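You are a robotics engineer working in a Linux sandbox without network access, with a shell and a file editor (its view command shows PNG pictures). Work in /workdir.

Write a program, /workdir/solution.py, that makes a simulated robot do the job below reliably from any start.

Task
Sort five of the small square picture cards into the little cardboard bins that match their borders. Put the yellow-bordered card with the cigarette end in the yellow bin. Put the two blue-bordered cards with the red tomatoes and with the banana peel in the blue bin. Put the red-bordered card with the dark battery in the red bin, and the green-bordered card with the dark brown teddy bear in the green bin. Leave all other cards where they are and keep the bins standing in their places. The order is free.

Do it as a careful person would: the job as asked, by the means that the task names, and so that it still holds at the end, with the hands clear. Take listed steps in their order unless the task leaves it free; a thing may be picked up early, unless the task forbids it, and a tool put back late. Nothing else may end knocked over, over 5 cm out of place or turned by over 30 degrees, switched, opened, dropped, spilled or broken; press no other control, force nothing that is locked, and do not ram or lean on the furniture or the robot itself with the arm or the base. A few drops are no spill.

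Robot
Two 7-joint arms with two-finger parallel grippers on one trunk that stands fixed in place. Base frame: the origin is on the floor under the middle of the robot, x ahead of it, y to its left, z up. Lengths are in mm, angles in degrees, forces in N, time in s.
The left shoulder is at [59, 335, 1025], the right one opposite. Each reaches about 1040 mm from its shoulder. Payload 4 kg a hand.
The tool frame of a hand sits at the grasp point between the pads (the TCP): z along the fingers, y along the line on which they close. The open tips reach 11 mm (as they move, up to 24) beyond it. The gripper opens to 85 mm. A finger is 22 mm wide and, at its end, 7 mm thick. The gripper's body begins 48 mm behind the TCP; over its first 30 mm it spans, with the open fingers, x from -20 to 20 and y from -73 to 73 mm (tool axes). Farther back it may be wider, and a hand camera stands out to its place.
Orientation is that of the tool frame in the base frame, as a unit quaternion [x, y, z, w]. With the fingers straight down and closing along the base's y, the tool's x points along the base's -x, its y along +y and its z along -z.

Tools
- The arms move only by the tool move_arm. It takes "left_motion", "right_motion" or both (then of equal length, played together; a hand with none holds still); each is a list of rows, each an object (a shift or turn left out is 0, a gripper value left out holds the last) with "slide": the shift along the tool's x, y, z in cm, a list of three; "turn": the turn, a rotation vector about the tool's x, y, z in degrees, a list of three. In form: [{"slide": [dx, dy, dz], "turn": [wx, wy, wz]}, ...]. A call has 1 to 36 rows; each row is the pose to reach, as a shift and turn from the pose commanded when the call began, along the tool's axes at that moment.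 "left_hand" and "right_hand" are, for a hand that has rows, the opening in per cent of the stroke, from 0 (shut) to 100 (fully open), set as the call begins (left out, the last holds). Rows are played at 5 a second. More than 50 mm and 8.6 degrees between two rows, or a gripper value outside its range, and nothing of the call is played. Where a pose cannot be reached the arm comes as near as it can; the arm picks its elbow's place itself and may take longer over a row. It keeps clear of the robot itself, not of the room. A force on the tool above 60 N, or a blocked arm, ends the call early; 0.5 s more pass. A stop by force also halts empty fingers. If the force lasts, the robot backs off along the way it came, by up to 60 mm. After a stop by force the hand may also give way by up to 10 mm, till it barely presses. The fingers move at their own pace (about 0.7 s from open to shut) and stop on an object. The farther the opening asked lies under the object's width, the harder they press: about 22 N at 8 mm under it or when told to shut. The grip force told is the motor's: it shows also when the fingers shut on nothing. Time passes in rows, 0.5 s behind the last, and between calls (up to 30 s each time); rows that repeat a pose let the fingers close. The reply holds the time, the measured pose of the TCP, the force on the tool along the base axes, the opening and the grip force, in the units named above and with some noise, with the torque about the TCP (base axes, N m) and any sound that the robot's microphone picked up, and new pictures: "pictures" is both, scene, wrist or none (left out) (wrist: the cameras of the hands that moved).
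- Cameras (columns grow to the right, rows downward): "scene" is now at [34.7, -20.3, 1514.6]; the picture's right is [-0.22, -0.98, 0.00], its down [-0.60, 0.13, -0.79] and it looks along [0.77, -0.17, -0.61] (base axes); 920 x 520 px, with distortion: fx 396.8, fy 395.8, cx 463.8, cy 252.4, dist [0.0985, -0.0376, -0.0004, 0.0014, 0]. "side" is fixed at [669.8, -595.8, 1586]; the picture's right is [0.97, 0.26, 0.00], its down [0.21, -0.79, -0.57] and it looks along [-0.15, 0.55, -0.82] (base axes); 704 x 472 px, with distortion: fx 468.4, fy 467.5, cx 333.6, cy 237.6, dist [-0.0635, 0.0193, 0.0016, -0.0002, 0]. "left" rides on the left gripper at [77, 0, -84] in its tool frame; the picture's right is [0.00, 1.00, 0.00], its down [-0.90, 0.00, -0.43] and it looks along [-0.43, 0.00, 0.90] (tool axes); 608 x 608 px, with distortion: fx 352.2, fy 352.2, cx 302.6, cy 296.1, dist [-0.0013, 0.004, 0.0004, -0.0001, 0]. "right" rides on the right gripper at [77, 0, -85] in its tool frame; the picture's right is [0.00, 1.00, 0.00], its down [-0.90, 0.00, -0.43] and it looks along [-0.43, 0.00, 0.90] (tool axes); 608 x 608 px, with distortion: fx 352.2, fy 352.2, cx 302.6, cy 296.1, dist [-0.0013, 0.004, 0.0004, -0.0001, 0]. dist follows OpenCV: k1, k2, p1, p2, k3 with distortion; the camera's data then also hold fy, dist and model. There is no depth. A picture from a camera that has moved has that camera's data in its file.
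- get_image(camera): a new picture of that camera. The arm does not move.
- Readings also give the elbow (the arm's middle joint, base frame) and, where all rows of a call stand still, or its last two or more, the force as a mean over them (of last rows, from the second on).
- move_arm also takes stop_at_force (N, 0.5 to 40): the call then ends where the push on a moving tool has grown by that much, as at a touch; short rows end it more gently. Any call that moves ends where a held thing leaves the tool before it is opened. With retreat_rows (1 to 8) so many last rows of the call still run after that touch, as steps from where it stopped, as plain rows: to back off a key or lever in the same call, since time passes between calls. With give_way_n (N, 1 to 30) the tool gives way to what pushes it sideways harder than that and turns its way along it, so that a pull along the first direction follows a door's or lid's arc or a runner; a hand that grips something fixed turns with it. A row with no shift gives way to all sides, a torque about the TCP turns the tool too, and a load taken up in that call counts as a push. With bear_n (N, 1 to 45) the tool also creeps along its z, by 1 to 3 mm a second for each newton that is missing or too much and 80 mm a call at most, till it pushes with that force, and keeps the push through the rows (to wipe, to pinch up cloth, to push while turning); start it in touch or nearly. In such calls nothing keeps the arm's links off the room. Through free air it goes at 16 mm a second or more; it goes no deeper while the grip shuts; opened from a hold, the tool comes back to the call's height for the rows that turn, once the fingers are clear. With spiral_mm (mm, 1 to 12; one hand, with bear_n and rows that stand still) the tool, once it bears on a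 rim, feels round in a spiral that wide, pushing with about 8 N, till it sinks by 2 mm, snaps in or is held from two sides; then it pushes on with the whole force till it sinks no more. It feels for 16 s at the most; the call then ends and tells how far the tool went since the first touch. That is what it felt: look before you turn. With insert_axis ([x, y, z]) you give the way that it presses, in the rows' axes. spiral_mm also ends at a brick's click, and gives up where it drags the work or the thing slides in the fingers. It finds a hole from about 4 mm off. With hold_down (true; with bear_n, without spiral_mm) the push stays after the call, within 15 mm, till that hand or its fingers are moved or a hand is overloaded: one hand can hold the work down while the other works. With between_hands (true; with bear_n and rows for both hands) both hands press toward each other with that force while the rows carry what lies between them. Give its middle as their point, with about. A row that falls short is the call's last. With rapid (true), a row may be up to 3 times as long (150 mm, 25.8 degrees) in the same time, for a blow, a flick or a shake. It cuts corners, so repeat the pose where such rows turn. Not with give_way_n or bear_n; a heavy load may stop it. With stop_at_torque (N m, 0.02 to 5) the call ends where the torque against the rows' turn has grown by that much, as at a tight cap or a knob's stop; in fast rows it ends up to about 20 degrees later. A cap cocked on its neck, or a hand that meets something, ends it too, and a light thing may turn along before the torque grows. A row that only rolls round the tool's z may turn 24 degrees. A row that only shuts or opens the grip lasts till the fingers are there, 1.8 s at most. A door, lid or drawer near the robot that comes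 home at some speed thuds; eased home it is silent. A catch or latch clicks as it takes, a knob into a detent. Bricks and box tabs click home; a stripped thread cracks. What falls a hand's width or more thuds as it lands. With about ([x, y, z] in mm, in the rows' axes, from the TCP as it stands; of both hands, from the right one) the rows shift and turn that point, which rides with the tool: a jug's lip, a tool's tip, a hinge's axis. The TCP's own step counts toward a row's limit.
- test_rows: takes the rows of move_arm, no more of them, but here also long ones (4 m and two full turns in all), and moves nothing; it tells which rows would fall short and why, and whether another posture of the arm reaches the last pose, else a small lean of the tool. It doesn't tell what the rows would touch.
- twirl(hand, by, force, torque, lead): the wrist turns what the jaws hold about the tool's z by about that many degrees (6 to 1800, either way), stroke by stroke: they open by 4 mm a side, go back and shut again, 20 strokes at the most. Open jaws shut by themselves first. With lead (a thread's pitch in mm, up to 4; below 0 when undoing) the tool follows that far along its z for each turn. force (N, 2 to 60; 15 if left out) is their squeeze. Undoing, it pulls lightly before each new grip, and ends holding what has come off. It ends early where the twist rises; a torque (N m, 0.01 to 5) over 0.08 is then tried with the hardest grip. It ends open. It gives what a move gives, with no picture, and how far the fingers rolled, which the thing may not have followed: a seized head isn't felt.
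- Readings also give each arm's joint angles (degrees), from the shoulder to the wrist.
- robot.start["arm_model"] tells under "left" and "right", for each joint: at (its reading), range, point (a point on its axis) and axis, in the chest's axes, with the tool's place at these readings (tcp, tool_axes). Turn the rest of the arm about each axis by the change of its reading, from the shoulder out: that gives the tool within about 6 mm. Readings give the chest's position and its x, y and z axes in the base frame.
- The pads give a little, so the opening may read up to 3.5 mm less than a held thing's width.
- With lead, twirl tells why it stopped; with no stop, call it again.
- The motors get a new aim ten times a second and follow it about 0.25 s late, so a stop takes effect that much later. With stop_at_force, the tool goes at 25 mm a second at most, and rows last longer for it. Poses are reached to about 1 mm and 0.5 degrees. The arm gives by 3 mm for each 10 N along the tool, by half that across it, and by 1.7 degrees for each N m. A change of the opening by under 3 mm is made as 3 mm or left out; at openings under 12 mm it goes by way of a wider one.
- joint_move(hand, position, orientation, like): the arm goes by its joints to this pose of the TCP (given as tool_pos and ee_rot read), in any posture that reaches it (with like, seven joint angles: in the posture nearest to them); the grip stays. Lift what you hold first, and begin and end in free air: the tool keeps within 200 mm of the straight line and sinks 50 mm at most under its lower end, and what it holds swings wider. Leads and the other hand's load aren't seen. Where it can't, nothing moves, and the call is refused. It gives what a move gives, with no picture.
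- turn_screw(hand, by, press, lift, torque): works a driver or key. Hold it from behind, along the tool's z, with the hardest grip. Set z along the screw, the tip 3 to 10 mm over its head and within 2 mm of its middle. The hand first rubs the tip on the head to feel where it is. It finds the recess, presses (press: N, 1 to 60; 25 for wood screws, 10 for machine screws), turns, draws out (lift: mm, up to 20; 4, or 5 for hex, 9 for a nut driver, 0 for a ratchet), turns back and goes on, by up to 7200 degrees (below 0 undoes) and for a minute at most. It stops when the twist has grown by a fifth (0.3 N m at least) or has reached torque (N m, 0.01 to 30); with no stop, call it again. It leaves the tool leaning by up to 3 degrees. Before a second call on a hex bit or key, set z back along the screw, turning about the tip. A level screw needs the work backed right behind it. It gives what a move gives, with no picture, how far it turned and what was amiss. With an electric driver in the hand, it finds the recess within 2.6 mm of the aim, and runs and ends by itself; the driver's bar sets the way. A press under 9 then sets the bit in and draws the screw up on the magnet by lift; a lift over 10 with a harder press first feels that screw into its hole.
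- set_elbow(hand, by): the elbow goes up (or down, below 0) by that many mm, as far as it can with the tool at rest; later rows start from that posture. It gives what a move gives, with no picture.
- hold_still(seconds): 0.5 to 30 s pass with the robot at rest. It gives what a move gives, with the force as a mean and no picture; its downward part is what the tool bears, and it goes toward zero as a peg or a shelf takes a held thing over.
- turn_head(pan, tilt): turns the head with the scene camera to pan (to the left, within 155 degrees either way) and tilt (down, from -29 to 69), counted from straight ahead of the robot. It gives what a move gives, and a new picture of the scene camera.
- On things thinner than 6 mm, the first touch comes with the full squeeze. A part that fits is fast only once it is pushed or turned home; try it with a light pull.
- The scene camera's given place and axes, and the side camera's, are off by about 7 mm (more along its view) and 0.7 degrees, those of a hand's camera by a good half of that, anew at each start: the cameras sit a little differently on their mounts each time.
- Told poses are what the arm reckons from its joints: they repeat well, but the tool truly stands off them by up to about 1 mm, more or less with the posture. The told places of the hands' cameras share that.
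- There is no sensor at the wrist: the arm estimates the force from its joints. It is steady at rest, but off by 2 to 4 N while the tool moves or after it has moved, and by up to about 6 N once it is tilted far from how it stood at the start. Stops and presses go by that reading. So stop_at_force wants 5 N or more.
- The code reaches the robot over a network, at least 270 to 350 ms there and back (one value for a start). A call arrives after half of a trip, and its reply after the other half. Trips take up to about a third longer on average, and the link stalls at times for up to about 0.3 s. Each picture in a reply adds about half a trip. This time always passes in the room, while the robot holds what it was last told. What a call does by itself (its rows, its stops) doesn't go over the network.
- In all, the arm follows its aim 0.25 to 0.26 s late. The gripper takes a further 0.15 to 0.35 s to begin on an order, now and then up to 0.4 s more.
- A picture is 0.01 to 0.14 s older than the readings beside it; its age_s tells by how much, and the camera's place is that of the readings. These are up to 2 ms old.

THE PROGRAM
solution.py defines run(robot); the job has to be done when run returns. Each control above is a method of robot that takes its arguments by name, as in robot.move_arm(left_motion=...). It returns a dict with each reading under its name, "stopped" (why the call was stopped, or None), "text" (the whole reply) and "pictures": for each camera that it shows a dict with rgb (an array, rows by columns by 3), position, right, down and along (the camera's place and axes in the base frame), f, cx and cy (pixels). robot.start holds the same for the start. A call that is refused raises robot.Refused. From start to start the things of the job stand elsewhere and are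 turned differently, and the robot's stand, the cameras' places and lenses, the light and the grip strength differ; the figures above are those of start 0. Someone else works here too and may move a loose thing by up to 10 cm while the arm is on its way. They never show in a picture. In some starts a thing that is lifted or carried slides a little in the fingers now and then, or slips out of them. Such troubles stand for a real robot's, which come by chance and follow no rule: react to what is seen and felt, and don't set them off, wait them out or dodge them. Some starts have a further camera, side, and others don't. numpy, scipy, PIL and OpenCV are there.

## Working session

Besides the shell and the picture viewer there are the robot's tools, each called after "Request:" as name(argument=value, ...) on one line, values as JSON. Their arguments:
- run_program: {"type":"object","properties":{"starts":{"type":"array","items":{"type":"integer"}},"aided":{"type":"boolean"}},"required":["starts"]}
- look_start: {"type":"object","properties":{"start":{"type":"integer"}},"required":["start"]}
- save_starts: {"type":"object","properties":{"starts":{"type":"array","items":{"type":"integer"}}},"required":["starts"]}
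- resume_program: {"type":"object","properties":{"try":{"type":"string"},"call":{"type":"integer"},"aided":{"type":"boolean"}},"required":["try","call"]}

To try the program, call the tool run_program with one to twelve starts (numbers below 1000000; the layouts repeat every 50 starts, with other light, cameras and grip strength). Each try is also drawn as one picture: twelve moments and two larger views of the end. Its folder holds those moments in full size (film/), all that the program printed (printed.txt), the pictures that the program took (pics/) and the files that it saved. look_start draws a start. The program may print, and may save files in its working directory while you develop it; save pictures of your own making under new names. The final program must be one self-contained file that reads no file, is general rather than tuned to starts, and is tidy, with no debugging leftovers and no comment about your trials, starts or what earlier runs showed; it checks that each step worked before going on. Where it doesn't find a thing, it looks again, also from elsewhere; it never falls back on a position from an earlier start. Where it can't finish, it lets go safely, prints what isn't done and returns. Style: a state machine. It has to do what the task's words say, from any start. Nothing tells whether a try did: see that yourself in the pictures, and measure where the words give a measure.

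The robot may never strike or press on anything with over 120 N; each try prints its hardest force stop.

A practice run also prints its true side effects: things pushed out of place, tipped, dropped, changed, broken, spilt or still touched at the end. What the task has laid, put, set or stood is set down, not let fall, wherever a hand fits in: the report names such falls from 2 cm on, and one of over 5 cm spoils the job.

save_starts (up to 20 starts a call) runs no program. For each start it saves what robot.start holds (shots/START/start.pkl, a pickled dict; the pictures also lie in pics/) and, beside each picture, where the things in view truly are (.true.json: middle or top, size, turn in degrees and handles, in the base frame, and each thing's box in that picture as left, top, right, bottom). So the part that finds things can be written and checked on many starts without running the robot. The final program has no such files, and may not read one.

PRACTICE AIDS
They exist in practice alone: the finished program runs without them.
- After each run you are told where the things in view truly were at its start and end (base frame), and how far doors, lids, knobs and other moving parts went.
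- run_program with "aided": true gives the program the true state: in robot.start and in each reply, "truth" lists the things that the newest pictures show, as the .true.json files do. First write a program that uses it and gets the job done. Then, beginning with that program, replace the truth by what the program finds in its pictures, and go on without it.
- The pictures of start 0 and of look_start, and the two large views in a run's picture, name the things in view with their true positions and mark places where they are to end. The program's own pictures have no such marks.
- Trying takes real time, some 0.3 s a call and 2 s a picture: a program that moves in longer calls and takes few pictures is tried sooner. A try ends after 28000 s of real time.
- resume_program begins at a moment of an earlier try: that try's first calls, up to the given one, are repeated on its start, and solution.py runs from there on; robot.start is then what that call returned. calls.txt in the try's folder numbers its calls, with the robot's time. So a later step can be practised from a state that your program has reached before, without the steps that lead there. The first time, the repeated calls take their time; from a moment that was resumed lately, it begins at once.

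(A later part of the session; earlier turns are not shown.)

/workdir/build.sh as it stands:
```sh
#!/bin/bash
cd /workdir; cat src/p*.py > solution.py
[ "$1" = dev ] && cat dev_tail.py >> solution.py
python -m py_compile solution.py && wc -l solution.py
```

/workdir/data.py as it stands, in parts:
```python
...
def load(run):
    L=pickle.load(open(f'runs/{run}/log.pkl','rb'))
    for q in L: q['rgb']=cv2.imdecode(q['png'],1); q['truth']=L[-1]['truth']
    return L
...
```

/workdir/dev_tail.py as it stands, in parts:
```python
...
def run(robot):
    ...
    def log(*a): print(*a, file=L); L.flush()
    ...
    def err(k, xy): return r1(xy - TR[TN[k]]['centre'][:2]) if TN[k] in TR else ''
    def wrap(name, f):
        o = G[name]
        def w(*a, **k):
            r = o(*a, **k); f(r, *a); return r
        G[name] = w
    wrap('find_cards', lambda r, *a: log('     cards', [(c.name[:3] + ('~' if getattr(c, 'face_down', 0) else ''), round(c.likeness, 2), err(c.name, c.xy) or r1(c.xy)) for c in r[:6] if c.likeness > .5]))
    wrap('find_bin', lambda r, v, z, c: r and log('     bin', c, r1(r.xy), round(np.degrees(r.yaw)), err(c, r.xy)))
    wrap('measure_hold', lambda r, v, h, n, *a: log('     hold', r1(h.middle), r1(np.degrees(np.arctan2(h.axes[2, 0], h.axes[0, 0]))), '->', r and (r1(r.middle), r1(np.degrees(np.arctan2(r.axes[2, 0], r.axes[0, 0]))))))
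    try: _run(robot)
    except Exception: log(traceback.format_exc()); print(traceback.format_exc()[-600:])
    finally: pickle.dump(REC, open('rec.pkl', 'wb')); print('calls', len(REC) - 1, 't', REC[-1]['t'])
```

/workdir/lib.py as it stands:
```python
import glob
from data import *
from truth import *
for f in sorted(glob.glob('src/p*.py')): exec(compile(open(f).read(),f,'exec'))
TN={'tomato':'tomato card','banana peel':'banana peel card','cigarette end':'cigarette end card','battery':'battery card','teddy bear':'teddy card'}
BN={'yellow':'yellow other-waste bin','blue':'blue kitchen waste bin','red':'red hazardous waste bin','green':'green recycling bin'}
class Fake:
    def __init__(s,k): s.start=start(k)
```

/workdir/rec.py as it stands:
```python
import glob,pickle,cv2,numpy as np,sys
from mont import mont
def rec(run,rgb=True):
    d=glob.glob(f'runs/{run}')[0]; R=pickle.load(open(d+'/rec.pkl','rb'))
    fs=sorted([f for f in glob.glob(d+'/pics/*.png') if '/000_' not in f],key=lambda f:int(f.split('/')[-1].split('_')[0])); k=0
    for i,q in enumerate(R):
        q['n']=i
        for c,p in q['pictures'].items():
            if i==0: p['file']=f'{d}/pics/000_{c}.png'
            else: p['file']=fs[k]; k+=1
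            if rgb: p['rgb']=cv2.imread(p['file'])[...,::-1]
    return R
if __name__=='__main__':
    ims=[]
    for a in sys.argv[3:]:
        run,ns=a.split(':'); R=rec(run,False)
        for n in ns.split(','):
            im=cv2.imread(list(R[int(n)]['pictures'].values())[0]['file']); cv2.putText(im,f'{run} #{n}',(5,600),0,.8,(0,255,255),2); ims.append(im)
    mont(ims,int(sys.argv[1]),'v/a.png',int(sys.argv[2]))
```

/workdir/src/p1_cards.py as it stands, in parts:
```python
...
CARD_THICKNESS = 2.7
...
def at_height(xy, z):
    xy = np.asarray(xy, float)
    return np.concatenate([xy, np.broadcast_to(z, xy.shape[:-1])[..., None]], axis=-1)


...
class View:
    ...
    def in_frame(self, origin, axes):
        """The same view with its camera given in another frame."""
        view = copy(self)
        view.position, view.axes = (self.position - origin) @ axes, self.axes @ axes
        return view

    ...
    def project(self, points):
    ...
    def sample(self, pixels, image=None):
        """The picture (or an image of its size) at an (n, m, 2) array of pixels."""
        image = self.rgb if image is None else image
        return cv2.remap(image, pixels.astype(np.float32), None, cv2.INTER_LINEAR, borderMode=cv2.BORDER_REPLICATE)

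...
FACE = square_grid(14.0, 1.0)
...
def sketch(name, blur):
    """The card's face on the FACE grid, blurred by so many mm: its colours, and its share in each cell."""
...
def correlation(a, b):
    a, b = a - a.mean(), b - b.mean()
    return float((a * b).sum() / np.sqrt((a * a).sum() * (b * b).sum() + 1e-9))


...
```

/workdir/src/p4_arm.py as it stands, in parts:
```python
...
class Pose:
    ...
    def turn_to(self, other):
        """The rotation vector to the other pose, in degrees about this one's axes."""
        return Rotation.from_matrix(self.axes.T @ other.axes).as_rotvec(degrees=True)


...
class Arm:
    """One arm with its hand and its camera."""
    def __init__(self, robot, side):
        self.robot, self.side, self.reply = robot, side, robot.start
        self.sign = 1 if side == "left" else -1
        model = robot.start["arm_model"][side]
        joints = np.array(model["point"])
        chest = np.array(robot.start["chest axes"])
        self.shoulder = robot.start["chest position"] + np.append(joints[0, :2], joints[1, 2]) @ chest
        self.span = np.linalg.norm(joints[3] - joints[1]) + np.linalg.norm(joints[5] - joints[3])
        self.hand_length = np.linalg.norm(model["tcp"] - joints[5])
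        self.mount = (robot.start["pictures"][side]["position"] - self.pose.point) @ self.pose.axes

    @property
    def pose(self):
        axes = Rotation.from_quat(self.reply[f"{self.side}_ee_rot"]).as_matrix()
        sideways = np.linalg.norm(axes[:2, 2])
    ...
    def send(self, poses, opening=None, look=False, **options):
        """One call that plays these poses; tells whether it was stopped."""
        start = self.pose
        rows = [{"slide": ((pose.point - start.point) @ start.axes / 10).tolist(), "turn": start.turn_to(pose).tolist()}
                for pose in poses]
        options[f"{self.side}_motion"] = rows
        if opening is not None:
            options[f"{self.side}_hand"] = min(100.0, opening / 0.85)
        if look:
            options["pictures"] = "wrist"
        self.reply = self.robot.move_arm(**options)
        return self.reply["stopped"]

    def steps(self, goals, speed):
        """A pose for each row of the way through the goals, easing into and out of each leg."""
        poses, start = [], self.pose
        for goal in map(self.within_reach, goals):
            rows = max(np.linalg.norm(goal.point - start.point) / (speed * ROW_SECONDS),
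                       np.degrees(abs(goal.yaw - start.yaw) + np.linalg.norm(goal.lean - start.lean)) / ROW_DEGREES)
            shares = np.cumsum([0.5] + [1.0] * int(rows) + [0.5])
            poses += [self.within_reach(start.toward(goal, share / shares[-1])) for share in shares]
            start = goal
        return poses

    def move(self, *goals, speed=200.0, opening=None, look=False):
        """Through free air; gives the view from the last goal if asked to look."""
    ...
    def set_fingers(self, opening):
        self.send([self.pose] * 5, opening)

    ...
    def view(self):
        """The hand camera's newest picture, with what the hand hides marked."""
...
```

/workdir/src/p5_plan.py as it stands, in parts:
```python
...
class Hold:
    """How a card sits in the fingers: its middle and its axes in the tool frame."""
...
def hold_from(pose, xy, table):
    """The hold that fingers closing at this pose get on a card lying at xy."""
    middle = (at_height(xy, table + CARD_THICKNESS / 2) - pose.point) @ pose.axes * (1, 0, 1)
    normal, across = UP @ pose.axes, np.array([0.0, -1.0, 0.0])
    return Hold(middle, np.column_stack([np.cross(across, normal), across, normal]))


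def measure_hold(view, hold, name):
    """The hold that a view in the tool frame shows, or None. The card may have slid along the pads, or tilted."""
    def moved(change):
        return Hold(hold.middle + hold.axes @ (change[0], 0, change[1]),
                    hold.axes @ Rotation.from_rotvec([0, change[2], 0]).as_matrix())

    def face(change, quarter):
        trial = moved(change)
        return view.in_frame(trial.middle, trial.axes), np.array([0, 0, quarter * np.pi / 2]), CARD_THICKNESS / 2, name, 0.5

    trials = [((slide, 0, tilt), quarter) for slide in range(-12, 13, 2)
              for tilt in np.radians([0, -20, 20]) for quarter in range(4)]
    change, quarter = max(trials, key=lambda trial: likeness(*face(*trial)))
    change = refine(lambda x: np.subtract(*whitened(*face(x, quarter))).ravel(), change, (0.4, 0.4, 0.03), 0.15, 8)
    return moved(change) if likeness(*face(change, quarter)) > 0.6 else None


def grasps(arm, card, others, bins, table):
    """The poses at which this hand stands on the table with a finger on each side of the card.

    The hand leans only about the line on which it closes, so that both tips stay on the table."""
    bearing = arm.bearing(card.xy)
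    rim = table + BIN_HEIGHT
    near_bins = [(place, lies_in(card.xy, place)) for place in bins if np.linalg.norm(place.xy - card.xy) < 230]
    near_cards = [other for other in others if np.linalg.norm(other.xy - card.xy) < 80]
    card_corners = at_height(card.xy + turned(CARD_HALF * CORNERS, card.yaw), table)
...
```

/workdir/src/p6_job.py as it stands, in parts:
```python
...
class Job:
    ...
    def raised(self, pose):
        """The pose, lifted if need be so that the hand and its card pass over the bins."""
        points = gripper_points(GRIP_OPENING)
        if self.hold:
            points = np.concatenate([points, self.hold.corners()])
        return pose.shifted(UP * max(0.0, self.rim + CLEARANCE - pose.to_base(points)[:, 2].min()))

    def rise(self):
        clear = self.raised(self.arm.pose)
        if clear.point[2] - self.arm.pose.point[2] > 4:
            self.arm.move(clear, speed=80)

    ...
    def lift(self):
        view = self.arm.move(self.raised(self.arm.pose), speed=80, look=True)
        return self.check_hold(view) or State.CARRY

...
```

View /workdir/v/a.png

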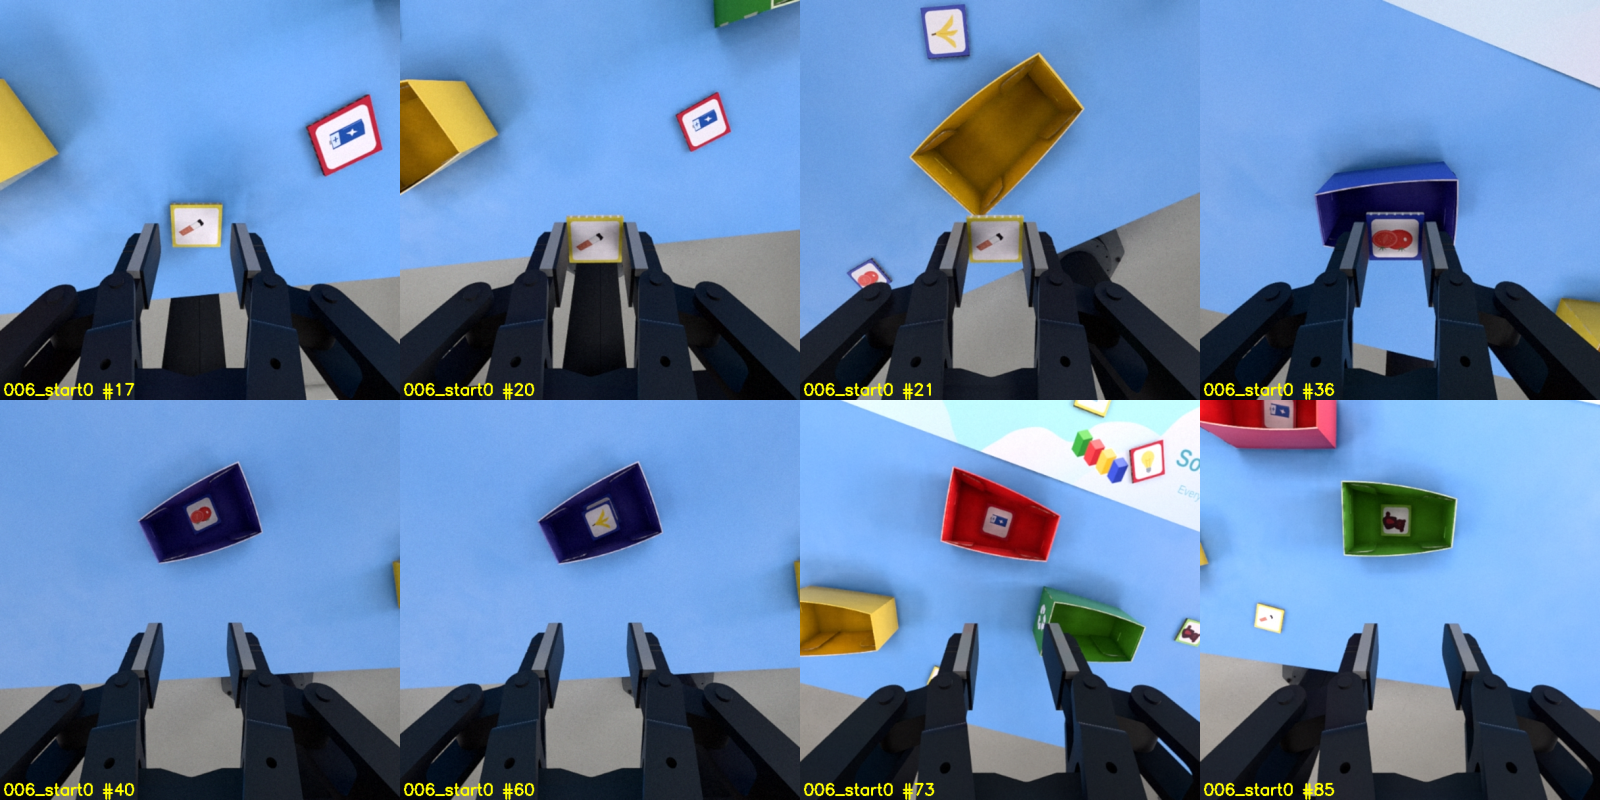

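```bash
cd /workdir; python - <<'EOF'
p='/workdir/src/p5_plan.py'; s=open(p).read()
a=s.index('def measure_hold'); b=s.index('def grasps(')
s=s[:a]+'''def measure_hold(view, hold, name):
    """The hold that a view in the tool frame shows, or None. The card may have slid along the pads, or tilted."""
    def detail(image):
        shade = cv2.GaussianBlur(image.mean(axis=-1), (0, 0), 2.5)
        return image / (shade[..., None] + 0.01) - cv2.GaussianBlur(image / (shade[..., None] + 0.01), (0, 0), 4)

    faces = [detail(np.rot90(sketch(name, 0.5)[0], quarter).copy()) for quarter in range(4)]
    best, result = 0.4, None
    for tilt in np.radians(np.arange(-60, 61, 6)):
        axes = hold.axes @ Rotation.from_rotvec([0, tilt, 0]).as_matrix()
        for slide in np.arange(-14, 14.1, 0.5):
            middle = hold.middle + slide * axes[:, 0]
            seen = detail(view.sample(view.project(middle + at_height(FACE, CARD_THICKNESS / 2) @ axes.T)))
            score = max(correlation(seen, face) for face in faces)
            if score > best:
                best, result = score, Hold(middle, axes)
    measure_hold.score = best
    return result


'''+s[b:]
open(p,'w').write(s)
p='/workdir/src/p4_arm.py'; s=open(p).read()
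s=s.replace('''        start = self.pose
        rows = [{"slide"''','''        start = self.aim
        rows = [{"slide"''')
s=s.replace('''        self.reply = self.robot.move_arm(**options)
        return self.reply["stopped"]''','''        self.reply = self.robot.move_arm(**options)
        arrived = np.linalg.norm(self.pose.point - poses[-1].point) < 5 and np.linalg.norm(self.pose.turn_to(poses[-1])) < 2
        self.aim = poses[-1] if arrived and not self.reply["stopped"] else self.pose
        return self.reply["stopped"]''')
s=s.replace('''@ self.pose.axes

    @property
    def pose''','''@ self.pose.axes
        self.aim = self.pose

    @property
    def pose''')
s=s.replace("poses, start = [], self.pose","poses, start = [], self.aim").replace("self.send([self.pose] * 5, opening)","self.send([self.aim] * 5, opening)")
open(p,'w').write(s)
p='/workdir/src/p6_job.py'; s=open(p).read()
s=s.replace('''        clear = self.raised(self.arm.pose)
        if clear.point[2] - self.arm.pose.point[2] > 4:''','''        clear = self.raised(self.arm.aim)
        if clear.point[2] - self.arm.aim.point[2] > 4:''').replace("self.arm.move(self.raised(self.arm.pose), speed=80, look=True)","self.arm.move(self.raised(self.arm.aim), speed=80, look=True)")
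open(p,'w').write(s)
p='/workdir/dev_tail.py'; s=open(p).read()
s=s.replace("r.axes[0, 0]))))))","r.axes[0, 0])))), round(getattr(G['measure_hold'], 'score', 0), 2)))")
open(p,'w').write(s)
EOF
cat > t9.py <<'EOF'
from lib import *
from rec import rec
import sys,time
for run in sys.argv[1:]:
  R=rec(run)
  class F: start=R[0]
  for q in R[1:]:
    if q['state'][0] in('LIFT','CARRY','LOWER') and q['pictures']:
        a=Arm(F,q['args']['side']); a.reply=q; a.mount=q['args']['mount']; n=q['state'][1]; t=q['TR'][TN[n]]
        if q['state'][0]=='LIFT': h=hold_from(a.pose,np.array(t['centre'][:2]),t['centre'][2]-1.35)
        t0=time.time(); r=measure_hold(a.view().in_frame(a.pose.point,a.pose.axes),h,n)
        ang=lambda h:np.degrees(np.arctan2(h.axes[2,0],h.axes[0,0])).round(0)
        print(q['n'],n,h.middle.round(1),ang(h),r and ((r.middle-h.middle).round(1),ang(r)-ang(h)),round(measure_hold.score,2),round(time.time()-t0,2))
EOF
python t9.py 006_start0
```

```text
20 cigarette end [-1.7  0.  22. ] 0.0 (array([0.5, 0. , 0. ]), np.float64(0.0)) 0.92 0.29
21 cigarette end [-1.7  0.  22. ] 0.0 (array([0.5, 0. , 0. ]), np.float64(0.0)) 0.93 0.29
31 tomato [-0.2 -0.  22.4] -0.0 (array([ 0.5,  0. , -0. ]), np.float64(0.0)) 0.94 0.29
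33 tomato [-0.2 -0.  22.4] -0.0 (array([ 0.5,  0. , -0. ]), np.float64(0.0)) 0.94 0.3
34 tomato [-0.2 -0.  22.4] -0.0 (array([ 0.5,  0. , -0. ]), np.float64(0.0)) 0.93 0.32
35 tomato [-0.2 -0.  22.4] -0.0 (array([ 0.5,  0. , -0. ]), np.float64(0.0)) 0.93 0.31
36 tomato [-0.2 -0.  22.4] -0.0 (array([ 0.5,  0. , -0. ]), np.float64(0.0)) 0.93 0.3
53 banana peel [-6.1  0.  22.9] 8.0 (array([0., 0., 0.]), np.float64(0.0)) 0.97 0.3
55 banana peel [-6.1  0.  22.9] 8.0 (array([0., 0., 0.]), np.float64(0.0)) 0.97 0.33
56 banana peel [-6.1  0.  22.9] 8.0 (array([0., 0., 0.]), np.float64(0.0)) 0.96 0.35
67 battery [-5.7  0.  23.3] 8.0 (array([0., 0., 0.]), np.float64(0.0)) 0.95 0.28
68 battery [-5.7  0.  23.3] 8.0 (array([0., 0., 0.]), np.float64(0.0)) 0.96 0.28
69 battery [-5.7  0.  23.3] 8.0 (array([0., 0., 0.]), np.float64(0.0)) 0.95 0.41
79 teddy bear [-1.  -0.  21.6] 0.0 (array([0.5, 0. , 0. ]), np.float64(0.0)) 0.88 0.45
80 teddy bear [-1.  -0.  21.6] 0.0 (array([0.5, 0. , 0. ]), np.float64(0.0)) 0.89 0.41
81 teddy bear [-1.  -0.  21.6] 0.0 (array([0.5, 0. , 0. ]), np.float64(0.0)) 0.9 0.29
91 cigarette end [ 0.3 -0.  21.7] 0.0 (array([0.5, 0. , 0. ]), np.float64(0.0)) 0.87 0.29
93 cigarette end [ 0.3 -0.  21.7] 0.0 (array([1., 0., 0.]), np.float64(0.0)) 0.93 0.29
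104 cigarette end [-0.9  0.  21.8] 0.0 (array([1., 0., 0.]), np.float64(0.0)) 0.92 0.29
106 cigarette end [-0.9  0.  21.8] 0.0 (array([1., 0., 0.]), np.float64(0.0)) 0.94 0.28
117 cigarette end [ 0.6  0.  21.5] -0.0 (array([ 0.5,  0. , -0. ]), np.float64(0.0)) 0.93 0.29
119 cigarette end [ 0.6  0.  21.5] -0.0 (array([0., 0., 0.]), np.float64(0.0)) 0.93 0.33
130 cigarette end [-0.5  0.  21.9] -0.0 (array([ 1.,  0., -0.]), np.float64(0.0)) 0.92 0.3
132 cigarette end [-0.5  0.  21.9] -0.0 (array([ 1.,  0., -0.]), np.float64(0.0)) 0.93 0.32
133 cigarette end [-0.5  0.  21.9] -0.0 (array([ 1.,  0., -0.]), np.float64(0.0)) 0.92 0.38
144 cigarette end [-4.  -0.  23.2] 4.0 (array([0., 0., 0.]), np.float64(0.0)) 0.93 0.31
145 cigarette end [-4.  -0.  23.2] 4.0 (array([0., 0., 0.]), np.float64(0.0)) 0.93 0.3
146 cigarette end [-4.  -0.  23.2] 4.0 (array([0., 0., 0.]), np.float64(0.0)) 0.93 0.3
```

```bash
cd /workdir; ./build.sh dev; cat > summ.py <<'EOF'
import sys,re,glob
for pat in sys.argv[1:]:
  for d in sorted(glob.glob('runs/'+pat),key=lambda d:(d[:8],int(d.split('start')[1]))):
    out=[];last=None
    for l in open(d+'/log.txt'):
        m=re.match(r"([A-Z_]+) \[(?:'(.*)')?\]",l)
        if m and m[1] not in('CHOOSE','SURVEY'):
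            if m[2]!=last: out.append('|'+(m[2] or '')[:3]+':'); last=m[2]
            out.append(m[1])
        if 'Traceback' in l: out.append('CRASH')
    s=' '.join(out).replace('APPROACH ALIGN GRASP LIFT CARRY LOWER RELEASE VERIFY','ok').replace('APPROACH ALIGN GRASP LIFT','pick').replace('CARRY LOWER RELEASE VERIFY','put')
    print(d[5:],s)
EOF
```

```text
1148 solution.py
```

Request:
run_program(starts=[1,2,3,4,5,6], aided=true)

```text
start 1: the program ran to its end; ended at 249 s after 71 calls; force stops 0; side effects: none; picture: runs/007_start1/film.png
truly, at the start (base frame, mm): cigarette end card middle [688.0, -172.0, 761.0], turned -169.0 degrees; yellow other-waste bin middle [640.0, -24.0, 785.0], turned 117.0 degrees; tomato card middle [801.0, 334.0, 761.0], turned 85.0 degrees; blue kitchen waste bin middle [790.0, 83.0, 785.0], turned -68.0 degrees; battery card middle [749.0, -136.0, 761.0], turned 99.0 degrees; red hazardous waste bin middle [780.0, -42.0, 785.0], turned -175.0 degrees; teddy card middle [617.0, -299.0, 761.0], turned 4.0 degrees; green recycling bin middle [834.0, -388.0, 785.0], turned -27.0 degrees; banana peel card middle [629.0, 307.0, 761.0], turned -92.0 degrees
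truly, at the end (base frame, mm): cigarette end card middle [643.0, -24.0, 763.0], turned -63.0 degrees; yellow other-waste bin middle [640.0, -24.0, 785.0], turned 117.0 degrees; tomato card middle [788.0, 84.0, 763.0], turned 22.0 degrees; blue kitchen waste bin middle [790.0, 83.0, 785.0], turned -68.0 degrees; battery card middle [780.0, -34.0, 763.0], turned 95.0 degrees; red hazardous waste bin middle [780.0, -42.0, 785.0], turned -175.0 degrees; teddy card middle [835.0, -388.0, 763.0], turned -26.0 degrees; green recycling bin middle [834.0, -388.0, 785.0], turned -27.0 degrees; banana peel card middle [791.0, 84.0, 766.0], turned -157.0 degrees
calls 71 t 249.0

start 2: the program ran to its end; ended at 236 s after 68 calls; force stops 0; side effects: none; picture: runs/007_start2/film.png
truly, at the start (base frame, mm): cigarette end card middle [618.0, 97.0, 761.0], turned -63.0 degrees; yellow other-waste bin middle [752.0, 92.0, 785.0], turned -29.0 degrees; tomato card middle [680.0, 212.0, 761.0], turned -13.0 degrees; blue kitchen waste bin middle [748.0, 291.0, 785.0], turned 94.0 degrees; battery card middle [603.0, -179.0, 761.0], turned -73.0 degrees; red hazardous waste bin middle [701.0, -127.0, 785.0], turned 138.0 degrees; teddy card middle [673.0, 13.0, 761.0], turned 162.0 degrees; green recycling bin middle [614.0, -345.0, 785.0], turned 176.0 degrees; banana peel card middle [691.0, 170.0, 761.0], turned 67.0 degrees
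truly, at the end (base frame, mm): cigarette end card middle [752.0, 92.0, 763.0], turned -27.0 degrees; yellow other-waste bin middle [752.0, 92.0, 785.0], turned -29.0 degrees; tomato card middle [749.0, 292.0, 763.0], turned -177.0 degrees; blue kitchen waste bin middle [748.0, 291.0, 785.0], turned 94.0 degrees; battery card middle [702.0, -128.0, 763.0], turned -130.0 degrees; red hazardous waste bin middle [701.0, -127.0, 785.0], turned 138.0 degrees; teddy card middle [613.0, -344.0, 763.0], turned 85.0 degrees; green recycling bin middle [614.0, -345.0, 785.0], turned 176.0 degrees; banana peel card middle [749.0, 290.0, 766.0], turned 4.0 degrees
The cigarette end card slipped out of the fingers.
calls 68 t 235.4

start 3: the program ran to its end; ended at 467 s after 148 calls; force stops 0; side effects: none; picture: runs/007_start3/film.png
truly, at the start (base frame, mm): cigarette end card middle [693.0, 79.0, 761.0], turned -177.0 degrees; yellow other-waste bin middle [678.0, -92.0, 785.0], turned 59.0 degrees; tomato card middle [840.0, 287.0, 761.0], turned 175.0 degrees; blue kitchen waste bin middle [799.0, 371.0, 785.0], turned 159.0 degrees; battery card middle [616.0, 54.0, 761.0], turned 96.0 degrees; red hazardous waste bin middle [794.0, 90.0, 785.0], turned 142.0 degrees; teddy card middle [751.0, -427.0, 761.0], turned 4.0 degrees; green recycling bin middle [796.0, -272.0, 785.0], turned 48.0 degrees; banana peel card middle [691.0, 338.0, 761.0], turned 54.0 degrees
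truly, at the end (base frame, mm): cigarette end card middle [693.0, 79.0, 761.0], turned -177.0 degrees; yellow other-waste bin middle [678.0, -92.0, 785.0], turned 59.0 degrees; tomato card middle [840.0, 287.0, 761.0], turned 175.0 degrees; blue kitchen waste bin middle [799.0, 371.0, 785.0], turned 159.0 degrees; battery card middle [616.0, 54.0, 761.0], turned 96.0 degrees; red hazardous waste bin middle [794.0, 90.0, 785.0], turned 142.0 degrees; teddy card middle [751.0, -427.0, 761.0], turned 4.0 degrees; green recycling bin middle [796.0, -272.0, 785.0], turned 48.0 degrees; banana peel card middle [691.0, 338.0, 761.0], turned 54.0 degrees
Not done: the cigarette end card was not seen in the yellow bin.
Not done: the tomato card was not seen in the blue bin.
Not done: the banana peel card was not seen in the blue bin.
Not done: the battery card was not seen in the red bin.
Not done: the teddy bear card was not seen in the green bin.
calls 148 t 466.9

start 4: the program ran to its end; ended at 333 s after 99 calls; force stops 0; side effects: none; picture: runs/007_start4/film.png
truly, at the start (base frame, mm): cigarette end card middle [843.0, 121.0, 761.0], turned 124.0 degrees; yellow other-waste bin middle [670.0, 183.0, 785.0], turned 178.0 degrees; tomato card middle [802.0, 309.0, 761.0], turned 168.0 degrees; blue kitchen waste bin middle [839.0, 440.0, 785.0], turned 75.0 degrees; battery card middle [692.0, 0.0, 761.0], turned 112.0 degrees; red hazardous waste bin middle [828.0, -74.0, 785.0], turned -150.0 degrees; teddy card middle [855.0, -433.0, 761.0], turned 169.0 degrees; green recycling bin middle [689.0, -286.0, 785.0], turned 76.0 degrees; banana peel card middle [767.0, 358.0, 761.0], turned 8.0 degrees
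truly, at the end (base frame, mm): cigarette end card middle [667.0, 183.0, 763.0], turned 171.0 degrees; yellow other-waste bin middle [670.0, 183.0, 785.0], turned 178.0 degrees; tomato card middle [841.0, 434.0, 766.0], turned -113.0 degrees; blue kitchen waste bin middle [839.0, 440.0, 785.0], turned 75.0 degrees; battery card middle [828.0, -70.0, 763.0], turned 120.0 degrees; red hazardous waste bin middle [828.0, -74.0, 785.0], turned -150.0 degrees; teddy card middle [688.0, -287.0, 763.0], turned -105.0 degrees; green recycling bin middle [689.0, -286.0, 785.0], turned 76.0 degrees; banana peel card middle [841.0, 436.0, 763.0], turned 75.0 degrees
LIFT was cut short: stopped in row 5 (right hand): the held thing left the tool; the commanded pose is now the measured one
The teddy bear card slipped out of the fingers.
calls 99 t 333.1

start 5: the program ran to its end; ended at 359 s after 106 calls; force stops 0; side effects: none; picture: runs/007_start5/film.png
truly, at the start (base frame, mm): cigarette end card middle [826.0, 168.0, 761.0], turned 179.0 degrees; yellow other-waste bin middle [850.0, -101.0, 785.0], turned -3.0 degrees; tomato card middle [851.0, 247.0, 761.0], turned 142.0 degrees; blue kitchen waste bin middle [845.0, 385.0, 785.0], turned -50.0 degrees; battery card middle [749.0, -82.0, 761.0], turned 79.0 degrees; red hazardous waste bin middle [763.0, -211.0, 785.0], turned 17.0 degrees; teddy card middle [701.0, -391.0, 761.0], turned -21.0 degrees; green recycling bin middle [743.0, -468.0, 785.0], turned 51.0 degrees; banana peel card middle [640.0, 233.0, 761.0], turned -167.0 degrees
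truly, at the end (base frame, mm): cigarette end card middle [843.0, -103.0, 763.0], turned 176.0 degrees; yellow other-waste bin middle [850.0, -101.0, 785.0], turned -3.0 degrees; tomato card middle [843.0, 386.0, 763.0], turned 48.0 degrees; blue kitchen waste bin middle [845.0, 385.0, 785.0], turned -50.0 degrees; battery card middle [762.0, -215.0, 763.0], turned -171.0 degrees; red hazardous waste bin middle [763.0, -211.0, 785.0], turned 17.0 degrees; teddy card middle [746.0, -470.0, 763.0], turned 50.0 degrees; green recycling bin middle [743.0, -468.0, 785.0], turned 51.0 degrees; banana peel card middle [844.0, 382.0, 766.0], turned 138.0 degrees
CARRY was cut short: stopped in row 2 (right hand): the held thing left the tool; the commanded pose is now the measured one
The battery card slipped out of the fingers.
calls 106 t 358.7

start 6: the program ran to its end; ended at 538 s after 159 calls; force stops 0; side effects: none; picture: runs/007_start6/film.png
truly, at the start (base frame, mm): cigarette end card middle [743.0, -112.0, 761.0], turned -28.0 degrees; yellow other-waste bin middle [793.0, 164.0, 785.0], turned -87.0 degrees; tomato card middle [633.0, 387.0, 761.0], turned -152.0 degrees; blue kitchen waste bin middle [841.0, 358.0, 785.0], turned 80.0 degrees; battery card middle [767.0, -242.0, 761.0], turned -23.0 degrees; red hazardous waste bin middle [814.0, -47.0, 785.0], turned -174.0 degrees; teddy card middle [722.0, -42.0, 761.0], turned 171.0 degrees; green recycling bin middle [750.0, -374.0, 785.0], turned -88.0 degrees; banana peel card middle [789.0, 261.0, 761.0], turned -106.0 degrees
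truly, at the end (base frame, mm): cigarette end card middle [753.0, 175.0, 812.0], turned -30.0 degrees; yellow other-waste bin middle [793.0, 164.0, 785.0], turned -87.0 degrees; tomato card middle [839.0, 360.0, 766.0], turned -56.0 degrees; blue kitchen waste bin middle [841.0, 358.0, 785.0], turned 80.0 degrees; battery card middle [815.0, -45.0, 763.0], turned 6.0 degrees; red hazardous waste bin middle [814.0, -47.0, 785.0], turned -174.0 degrees; teddy card middle [750.0, -377.0, 763.0], turned 91.0 degrees; green recycling bin middle [750.0, -374.0, 785.0], turned -88.0 degrees; banana peel card middle [848.0, 353.0, 763.0], turned -17.0 degrees
LOWER was cut short: stopped in row 5 (left hand): the held thing left the tool; the commanded pose is now the measured one
The cigarette end card slipped out of the fingers.
LIFT was cut short: stopped in row 6 (left hand): the held thing left the tool; the commanded pose is now the measured one
The tomato card slipped out of the fingers.
CARRY was cut short: stopped in row 4 (left hand): the held thing left the tool; the commanded pose is now the measured one
The tomato card slipped out of the fingers.
LOWER was cut short: stopped in row 10 (left hand): the held thing left the tool; the commanded pose is now the measured one
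The tomato card slipped out of the fingers.
Not done: the cigarette end card was not seen in the yellow bin.
Not done: the tomato card was not seen in the blue bin.
calls 159 t 537.6
```

```bash
cd /workdir; python summ.py '007_*'
```

```text
007_start1 |cig: ok |tom: ok |ban: ok |bat: ok |ted: ok |: FINISH
007_start2 |cig: pick CARRY LOWER SEARCH |tom: ok |ban: ok |bat: ok |ted: ok |: FINISH
007_start3 |cig: SEARCH |tom: SEARCH |ban: SEARCH |bat: SEARCH |ted: SEARCH SEARCH |bat: SEARCH |ban: SEARCH |tom: SEARCH |cig: SEARCH |: FINISH
007_start4 |cig: ok |tom: SEARCH APPROACH ALIGN APPROACH |ban: ok |bat: ok |ted: pick RECOVER SEARCH ok |tom: ok |: FINISH
007_start5 |cig: SEARCH ok |tom: APPROACH ALIGN GRASP ok |ban: ok |bat: pick CARRY RECOVER SEARCH APPROACH ALIGN GRASP APPROACH ALIGN GRASP |ted: ok |bat: ok |: FINISH
007_start6 |cig: pick CARRY LOWER RECOVER SEARCH |tom: pick RECOVER SEARCH pick CARRY RECOVER SEARCH APPROACH ALIGN GRASP |ban: ok |bat: ok |ted: ok |tom: pick CARRY LOWER RECOVER SEARCH |cig: SEARCH |tom: SEARCH |: FINISH
```

```bash
cd /workdir; grep -m1 -B14 table runs/007_start3/log.txt | cut -c1-170 | grep -v '#'; grep table runs/007*/log.txt; for s in 2 4 5 6; do echo == $s; grep -B4 -E 'held thing left' runs/007_start$s/log.txt | cut -c1-150; done; grep -m1 -B12 -A6 SEARCH runs/007_start2/log.txt | cut -c1-150
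```

```text
SURVEY ['cigarette end']
     cards [('ban', 0.76, [3.0, -25.0]), ('tom', 0.74, [-13.7, -19.0]), ('cig', 0.66, [2.9, 3.2])]
     cards [('cig', 0.78, [3.5, 32.3]), ('tom', 0.76, [-12.9, 10.4]), ('ban', 0.67, [3.7, 4.4])]
     cards [('cig', 0.77, [5.2, -22.9]), ('ted', 0.64, [-3.3, 30.8]), ('tom', 0.58, [86.8, -616.5]), ('ted', 0.52, [206.3, -16.7]), ('ted', 0.52, [199.7, 5.4])]
     cards [('tom', 0.64, [-93.3, -711.3]), ('tom', 0.51, [-427.1, -459.5]), ('tom', 0.51, [52.1, -411.6]), ('tom', 0.51, [-441.6, -451.0])]
   table 807.65 missing {'banana peel', 'red', 'cigarette end', 'tomato', 'green', 'blue', 'battery', 'yellow', 'teddy bear'}
runs/007_start1/log.txt:   table 762.65 missing set()
runs/007_start2/log.txt:   table 760.65 missing set()
runs/007_start3/log.txt:   table 807.65 missing {'banana peel', 'red', 'cigarette end', 'tomato', 'green', 'blue', 'battery', 'yellow', 'teddy bear'}
runs/007_start4/log.txt:   table 760.65 missing {'blue', 'red'}
runs/007_start5/log.txt:   table 760.65 missing {'yellow', 'blue'}
runs/007_start6/log.txt:   table 760.65 missing set()
== 2
      TRUTH cigarette end card [707.0, 111.0, 838.0] -> [752.0, 92.0, 829.0] -30.0 2
   #15 t64.8 l n4 [751.0, 92.4, 850.7] yaw -29 lean [2.3, -0.1] err [0.1, 0.2, -0.0] 0.2 op 30.2 25.0 F 1.5 PIC 
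     hold [0.4, 0.0, 22.3] 0.0 -> ([0.4, 0.0, 22.3], 0.0) 0.93
      TRUTH cigarette end card [752.0, 92.0, 829.0] -> [752.0, 92.0, 763.0] -27.0 0
   #16 t67.9 l n13 [751.0, 92.4, 793.5] yaw -29 lean [1.5, 0.1] err [-0.2, 0.1, 18.4] 0.2 op 25.2 0.1 F 1.6  stopped in row 9 (left hand): the held th
== 4
GRASP ['teddy bear']
   #69 t242.7 r n15 [851.3, -432.1, 776.3] yaw -11 lean [15.7, -2.9] err [-1.0, 0.6, 8.5] 0.4 op 39.1 0.0 F 2.3  stopped in row 14 (right hand): the f
   #70 t245.0 r n5 [850.3, -431.5, 784.8] yaw -10 lean [15.4, -2.8] err [1.2, -0.4, 0.8] 0.5 op 29.9 12.5 F 2.4  
LIFT ['teddy bear']
   #71 t246.6 r n6 [850.3, -431.5, 851.5] yaw -10 lean [15.4, -2.8] err [1.2, 0.2, -18.6] 0.6 op 25.2 0.4 F 1.2 PIC stopped in row 5 (right hand): the
== 5
   #65 t231.9 r n6 [749.4, -81.2, 849.1] yaw -11 lean [3.7, -0.6] err [0.2, -0.4, -0.5] 0.2 op 30.0 24.0 F 4.4 PIC 
     hold [-3.7, 0.0, 23.1] 3.9 -> ([-2.2, 0.0, 23.2], 3.9) 0.96
CARRY ['battery']
      TRUTH battery card [748.0, -81.0, 824.0] -> [747.0, -88.0, 761.0] 76.0 0
   #66 t233.9 r n5 [707.7, -225.0, 850.8] yaw 9 lean [7.9, 1.3] err [29.3, 97.1, -1.6] 14.0 op 23.1 0.1 F 1.7 PIC stopped in row 2 (right hand): the h
--
     cards [('bat', 0.96, [-0.5, 0.4])]
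GRASP ['battery']
   #71 t250.3 r n15 [748.7, -88.2, 773.8] yaw -15 lean [3.9, -1.0] err [-0.2, 0.1, 10.7] 0.1 op 39.3 0.0 F 3.1  stopped in row 14 (right hand): the fo
      TRUTH battery card [747.0, -88.0, 761.0] -> [749.0, -83.0, 761.0] 76.0 0
   #72 t252.5 r n5 [748.5, -88.1, 784.5] yaw -15 lean [3.8, -1.0] err [1.6, -0.3, 4.1] 0.5 op 26.0 0.0 F 3.8  stopped in row 3 (right hand): the held 
--
     cards [('bat', 0.91, [0.8, -1.8])]
GRASP ['battery']
   #78 t271.9 r n15 [750.4, -81.5, 773.8] yaw 76 lean [1.0, 3.9] err [0.6, 0.1, 10.8] 0.2 op 39.3 0.0 F 4.4  stopped in row 12 (right hand): the force
      TRUTH battery card [749.0, -82.0, 761.0] -> [747.0, -82.0, 761.0] 77.0 0
   #79 t274.1 r n5 [751.0, -81.4, 784.6] yaw 76 lean [1.1, 4.0] err [-0.6, -1.1, 3.9] 0.6 op 23.1 0.2 F 3.6  stopped in row 4 (right hand): the held t
== 6
     bin yellow [793.5, 164.7] 273 [0.5, 0.7]
     hold [-5.0, -0.0, 24.7] 26.1 -> ([-5.0, -0.0, 24.7], 26.1) 0.92
LOWER ['cigarette end']
      TRUTH cigarette end card [744.0, 178.0, 832.0] -> [753.0, 175.0, 812.0] -30.0 12
   #15 t63.2 l n13 [789.2, 162.6, 857.6] yaw -87 lean [5.2, -3.0] err [-28.6, 9.8, -0.2] 47.8 op 25.5 0.1 F 1.3 PIC stopped in row 5 (left hand): the 
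--
   #38 t136.2 l n15 [635.0, 388.7, 775.2] yaw 29 lean [3.5, 1.9] err [-0.0, -0.0, 8.0] 0.2 op 39.2 0.0 F 0.5  stopped in row 14 (left hand): the force
   #39 t138.6 l n5 [635.0, 388.7, 783.2] yaw 29 lean [3.4, 1.9] err [0.5, -0.4, 1.2] 0.2 op 29.9 14.7 F 2.4  
LIFT ['tomato']
      TRUTH tomato card [633.0, 387.0, 762.0] -> [635.0, 381.0, 761.0] -150.0 0
   #40 t140.7 l n6 [635.0, 388.7, 850.5] yaw 29 lean [3.4, 1.9] err [-0.3, -0.1, 0.2] 0.1 op 22.4 0.0 F 2.5 PIC stopped in row 6 (left hand): the held
--
   #47 t166.5 l n6 [636.9, 383.0, 850.5] yaw 30 lean [3.6, 2.0] err [0.7, 0.5, 0.6] 0.2 op 29.9 13.0 F 1.7 PIC 
     hold [-4.0, -0.0, 23.2] 3.9 -> ([-4.5, -0.0, 23.2], 3.9) 0.93
CARRY ['tomato']
      TRUTH tomato card [635.0, 382.0, 828.0] -> [701.0, 380.0, 761.0] -161.0 0
   #48 t168.5 l n6 [793.0, 356.9, 857.2] yaw 2 lean [8.0, 0.3] err [-53.2, 8.9, -2.8] 9.8 op 23.1 0.1 F 1.1 PIC stopped in row 4 (left hand): the held
--
     cards [('tom', 0.93, [-0.4, 0.8])]
GRASP ['tomato']
   #53 t189.7 l n15 [702.8, 381.6, 775.2] yaw 21 lean [3.7, 1.4] err [0.2, -0.3, 8.0] 0.2 op 39.2 0.1 F 2.1  stopped in row 14 (left hand): the force 
      TRUTH tomato card [701.0, 380.0, 761.0] -> [702.0, 376.0, 761.0] -160.0 0
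   #54 t191.7 l n5 [703.0, 381.3, 783.2] yaw 21 lean [3.6, 1.4] err [0.4, 1.2, 4.2] 0.3 op 25.3 0.0 F 1.8  stopped in row 2 (left hand): the held thin
--
     bin blue [841.5, 357.7] 80 [0.5, -0.3]
     hold [-6.3, 0.0, 22.9] 4.2 -> ([-5.8, 0.0, 22.9], 4.2) 0.89
LOWER ['tomato']
      TRUTH tomato card [788.0, 355.0, 833.0] -> [839.0, 360.0, 766.0] -56.0 180
   #102 t359.1 l n13 [841.1, 360.6, 853.3] yaw 80 lean [11.6, 2.6] err [-12.9, -1.8, 0.2] 19.2 op 22.4 0.0 F 1.2 PIC stopped in row 10 (left hand): th
     hold [0.4, 0.0, 22.3] 0.0 -> ([0.4, 0.0, 22.3], 0.0) 0.92
CARRY ['cigarette end']
      TRUTH cigarette end card [619.0, 96.0, 828.0] -> [707.0, 111.0, 838.0] -19.0 8
   #14 t62.0 l n9 [703.9, 112.8, 860.5] yaw -19 lean [7.6, -2.6] err [-0.1, -0.7, -0.2] 0.3 op 30.2 25.1 F 1.9 PIC 
     bin yellow [751.6, 92.4] 331 [-0.4, 0.4]
     hold [0.4, 0.0, 22.3] 0.0 -> ([0.4, 0.0, 22.3], 0.0) 0.93
LOWER ['cigarette end']
      TRUTH cigarette end card [707.0, 111.0, 838.0] -> [752.0, 92.0, 829.0] -30.0 2
   #15 t64.8 l n4 [751.0, 92.4, 850.7] yaw -29 lean [2.3, -0.1] err [0.1, 0.2, -0.0] 0.2 op 30.2 25.0 F 1.5 PIC 
     hold [0.4, 0.0, 22.3] 0.0 -> ([0.4, 0.0, 22.3], 0.0) 0.93
      TRUTH cigarette end card [752.0, 92.0, 829.0] -> [752.0, 92.0, 763.0] -27.0 0
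   #16 t67.9 l n13 [751.0, 92.4, 793.5] yaw -29 lean [1.5, 0.1] err [-0.2, 0.1, 18.4] 0.2 op 25.2 0.1 F 1.6  stopped in row 9 (left hand): the held th
SEARCH ['cigarette end']
   #17 t69.7 l n4 [750.8, 92.5, 850.8] yaw -29 lean [2.1, -0.1] err [0.1, -0.2, -0.2] 0.1 op 25.2 0.0 F 3.0  
   #18 t71.5 l n5 [693.3, 112.3, 970.5] yaw -19 lean [7.6, -2.6] err [0.0, 0.7, -0.1] 0.2 op 25.2 0.1 F 0.6 PIC 
     bin blue [748.2, 289.4] 94 [0.2, -1.6]
     bin yellow [751.6, 91.6] 331 [-0.4, -0.4]
     cards [('tom', 0.99, [0.1, -1.4]), ('ban', 0.98, [0.1, -1.1]), ('ted', 0.97, [0.7, -1.1]), ('cig', 0.91, [0.2, -0.6])]
CHOOSE ['cigarette end']
```

```bash
cd /workdir; cat > grasps.py <<'EOF'
import sys,glob,pickle,numpy as np
from scipy.spatial.transform import Rotation
TN={'tomato':'tomato card','banana peel':'banana peel card','cigarette end':'cigarette end card','battery':'battery card','teddy bear':'teddy card'}
for pat in sys.argv[1:]:
  for d in sorted(glob.glob('runs/'+pat)):
    R=pickle.load(open(d+'/rec.pkl','rb'))
    for i,q in enumerate(R):
        if i and q['state'][0]=='GRASP' and R[i-1]['state'][0]!='GRASP':
            s=q['args']['side']; n=R[i+1]; A=Rotation.from_quat(q[s+'_ee_rot']).as_matrix(); t=q['TR'].get(TN[q['state'][1]])
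            off=((np.array(t['centre'])-q[s+'_tool_pos'])@A).round(1) if t else ''
            print(d[5:],i,s[0],q['state'][1][:3],'lean',round(np.degrees(np.arcsin(A[2,0]))),'roll',round(np.degrees(A[2,1]),1),'off',off,'Fz',q[s+'_force'][2],n[s+'_force'][2],'d',(np.array(n[s+'_tool_pos'])-q[s+'_tool_pos']).round(1),'op',n[s+'_opening'],n[s+'_grip_force'],n['state'][0][:2],'' if R[i+2]['state'][0]=='LIFT' else 'FAIL')
EOF
python grasps.py '007*'
```

```text
007_start1 12 r cig lean 0 roll -0.1 off [-1.1 -0.1 21.7] Fz 0.1 1.9 d [0.1 0.2 1. ] op 30.0 10.8 GR 
007_start1 25 l tom lean 8 roll 0.1 off [-5.9 -0.4 22.6] Fz 1.7 2.8 d [0.3 0.  0.9] op 30.0 11.6 GR 
007_start1 37 l ban lean 8 roll -0.0 off [-5.1  0.5 22.3] Fz 1.2 3.0 d [0.6 0.  1.3] op 30.0 11.8 GR 
007_start1 50 r bat lean 8 roll 0.1 off [-6.4 -1.9 22.2] Fz 1.4 2.2 d [0.3 0.6 1. ] op 30.0 11.8 GR 
007_start1 62 r ted lean 8 roll 0.1 off [-3.7 -0.2 22.7] Fz -0.4 0.9 d [1.  0.5 0.8] op 30.0 11.4 GR 
007_start2 11 l cig lean 0 roll 0.1 off [ 0.1  0.6 22. ] Fz 1.3 3.3 d [ 0.2 -0.2  1. ] op 30.2 24.4 GR 
007_start2 22 l tom lean 0 roll 0.2 off [-0.5 -0.1 21.9] Fz 2.1 3.3 d [0.2 0.1 1. ] op 29.9 28.7 GR 
007_start2 34 l ban lean 0 roll 0.2 off [ 0.   0.1 21.8] Fz 0.0 2.7 d [ 0.2 -0.3  1. ] op 29.9 25.0 GR 
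007_start2 47 r bat lean 0 roll -0.1 off [ 1.2  2.2 21.8] Fz -0.3 1.6 d [0.2 0.1 0.8] op 30.2 27.9 GR 
007_start2 59 r ted lean 0 roll 0.1 off [-0.4  1.2 22. ] Fz 1.3 2.9 d [0.3 0.8 0.9] op 29.9 27.9 GR 
007_start4 11 l cig lean 25 roll -0.0 off [-5.4 -1.6 23.9] Fz 3.6 3.5 d [-0.2 -1.1  0.9] op 29.9 12.6 GR 
007_start4 44 l ban lean 8 roll -0.0 off [-6.1 -1.6 21.8] Fz 2.0 2.6 d [-0.3 -0.4  1.2] op 29.9 11.9 GR 
007_start4 57 r bat lean 8 roll 0.0 off [-5.6  0.  22.2] Fz 1.1 2.6 d [-0.2  0.   1. ] op 29.9 12.6 GR 
007_start4 69 r ted lean 16 roll -0.0 off [-1.7  0.6 24.2] Fz 2.1 2.1 d [ 1.2 -0.4  0.8] op 29.9 12.5 GR 
007_start4 77 r ted lean 16 roll -0.0 off [-2.8  0.3 23.8] Fz 1.3 3.0 d [ 0.2 -0.1  1.1] op 29.9 12.4 GR 
007_start4 90 l tom lean 20 roll -0.2 off [-3.3 -3.5 23.8] Fz 1.7 2.8 d [ 0.  -0.8  0.8] op 29.9 12.8 GR 
007_start5 20 r cig lean 50 roll -0.1 off [-11.2   0.8  23.8] Fz 2.6 4.1 d [ 0.3 -0.2  0.5] op 30.0 24.8 GR 
007_start5 33 l tom lean 16 roll 0.0 off [-4.  -0.3 22.2] Fz 2.1 -1.5 d [-0.2  0.5 70.4] op 39.6 0.1 AP FAIL
007_start5 38 l tom lean 30 roll -0.1 off [-5.3  1.6 23.1] Fz -1.0 -0.3 d [0.  0.2 0.9] op 30.0 24.7 GR 
007_start5 50 l ban lean 8 roll 0.1 off [-4.9  1.5 21.5] Fz 0.9 1.8 d [0.4 0.1 1. ] op 30.0 25.1 GR 
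007_start5 63 r bat lean 4 roll -0.1 off [-1.8  0.9 23.4] Fz -0.1 3.8 d [ 1.1 -0.2  1.3] op 30.0 24.6 GR 
007_start5 71 r bat lean 4 roll -0.0 off [-3.1  0.3 23.3] Fz -0.2 -1.6 d [ 1.6 -0.3  4.1] op 26.0 0.0 GR FAIL
007_start5 78 r bat lean 4 roll 0.1 off [-2.8 -1.8 23.5] Fz 2.8 2.8 d [-0.6 -1.1  3.9] op 23.1 0.2 GR FAIL
007_start5 85 r ted lean 8 roll 0.1 off [-1.6  0.8 24. ] Fz 0.5 2.5 d [0.2 0.  1. ] op 30.0 24.2 GR 
007_start5 97 r bat lean -10 roll -0.1 off [ 4.8  1.5 23.8] Fz 1.3 2.6 d [-0.4 -0.1  0.9] op 30.0 22.5 GR 
007_start6 11 l cig lean 20 roll -0.0 off [-4.4 -0.2 23.8] Fz 0.8 1.5 d [-0.1 -0.2  1.3] op 29.9 12.9 GR 
007_start6 38 l tom lean 4 roll -0.1 off [-4.1  0.5 22. ] Fz 0.1 2.2 d [ 0.5 -0.4  1.2] op 29.9 14.7 GR 
007_start6 45 l tom lean 4 roll 0.0 off [-4.2  0.8 22. ] Fz -1.3 1.2 d [ 0.5 -0.1  1.4] op 29.9 13.5 GR 
007_start6 53 l tom lean 4 roll 0.0 off [-3.8  0.5 22. ] Fz 0.9 0.9 d [0.4 1.2 4.2] op 25.3 0.0 GR FAIL
007_start6 60 l ban lean 4 roll -0.0 off [-3.8  0.1 21.9] Fz 0.0 2.4 d [ 0.4 -0.4  1.3] op 29.9 13.1 GR 
007_start6 73 r bat lean 9 roll -0.1 off [-6.5 -0.6 22. ] Fz 2.9 4.7 d [0.7 0.1 0.8] op 29.9 14.7 GR 
007_start6 85 r ted lean 0 roll 0.3 off [ 0.3  1.4 21.6] Fz 2.4 4.0 d [-0.5 -1.3  0.7] op 29.9 13.1 GR 
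007_start6 98 l tom lean 4 roll -0.2 off [-4.2 -0.4 22.1] Fz 1.4 2.6 d [ 0.8 -1.2  1.2] op 29.9 14.4 GR 
```

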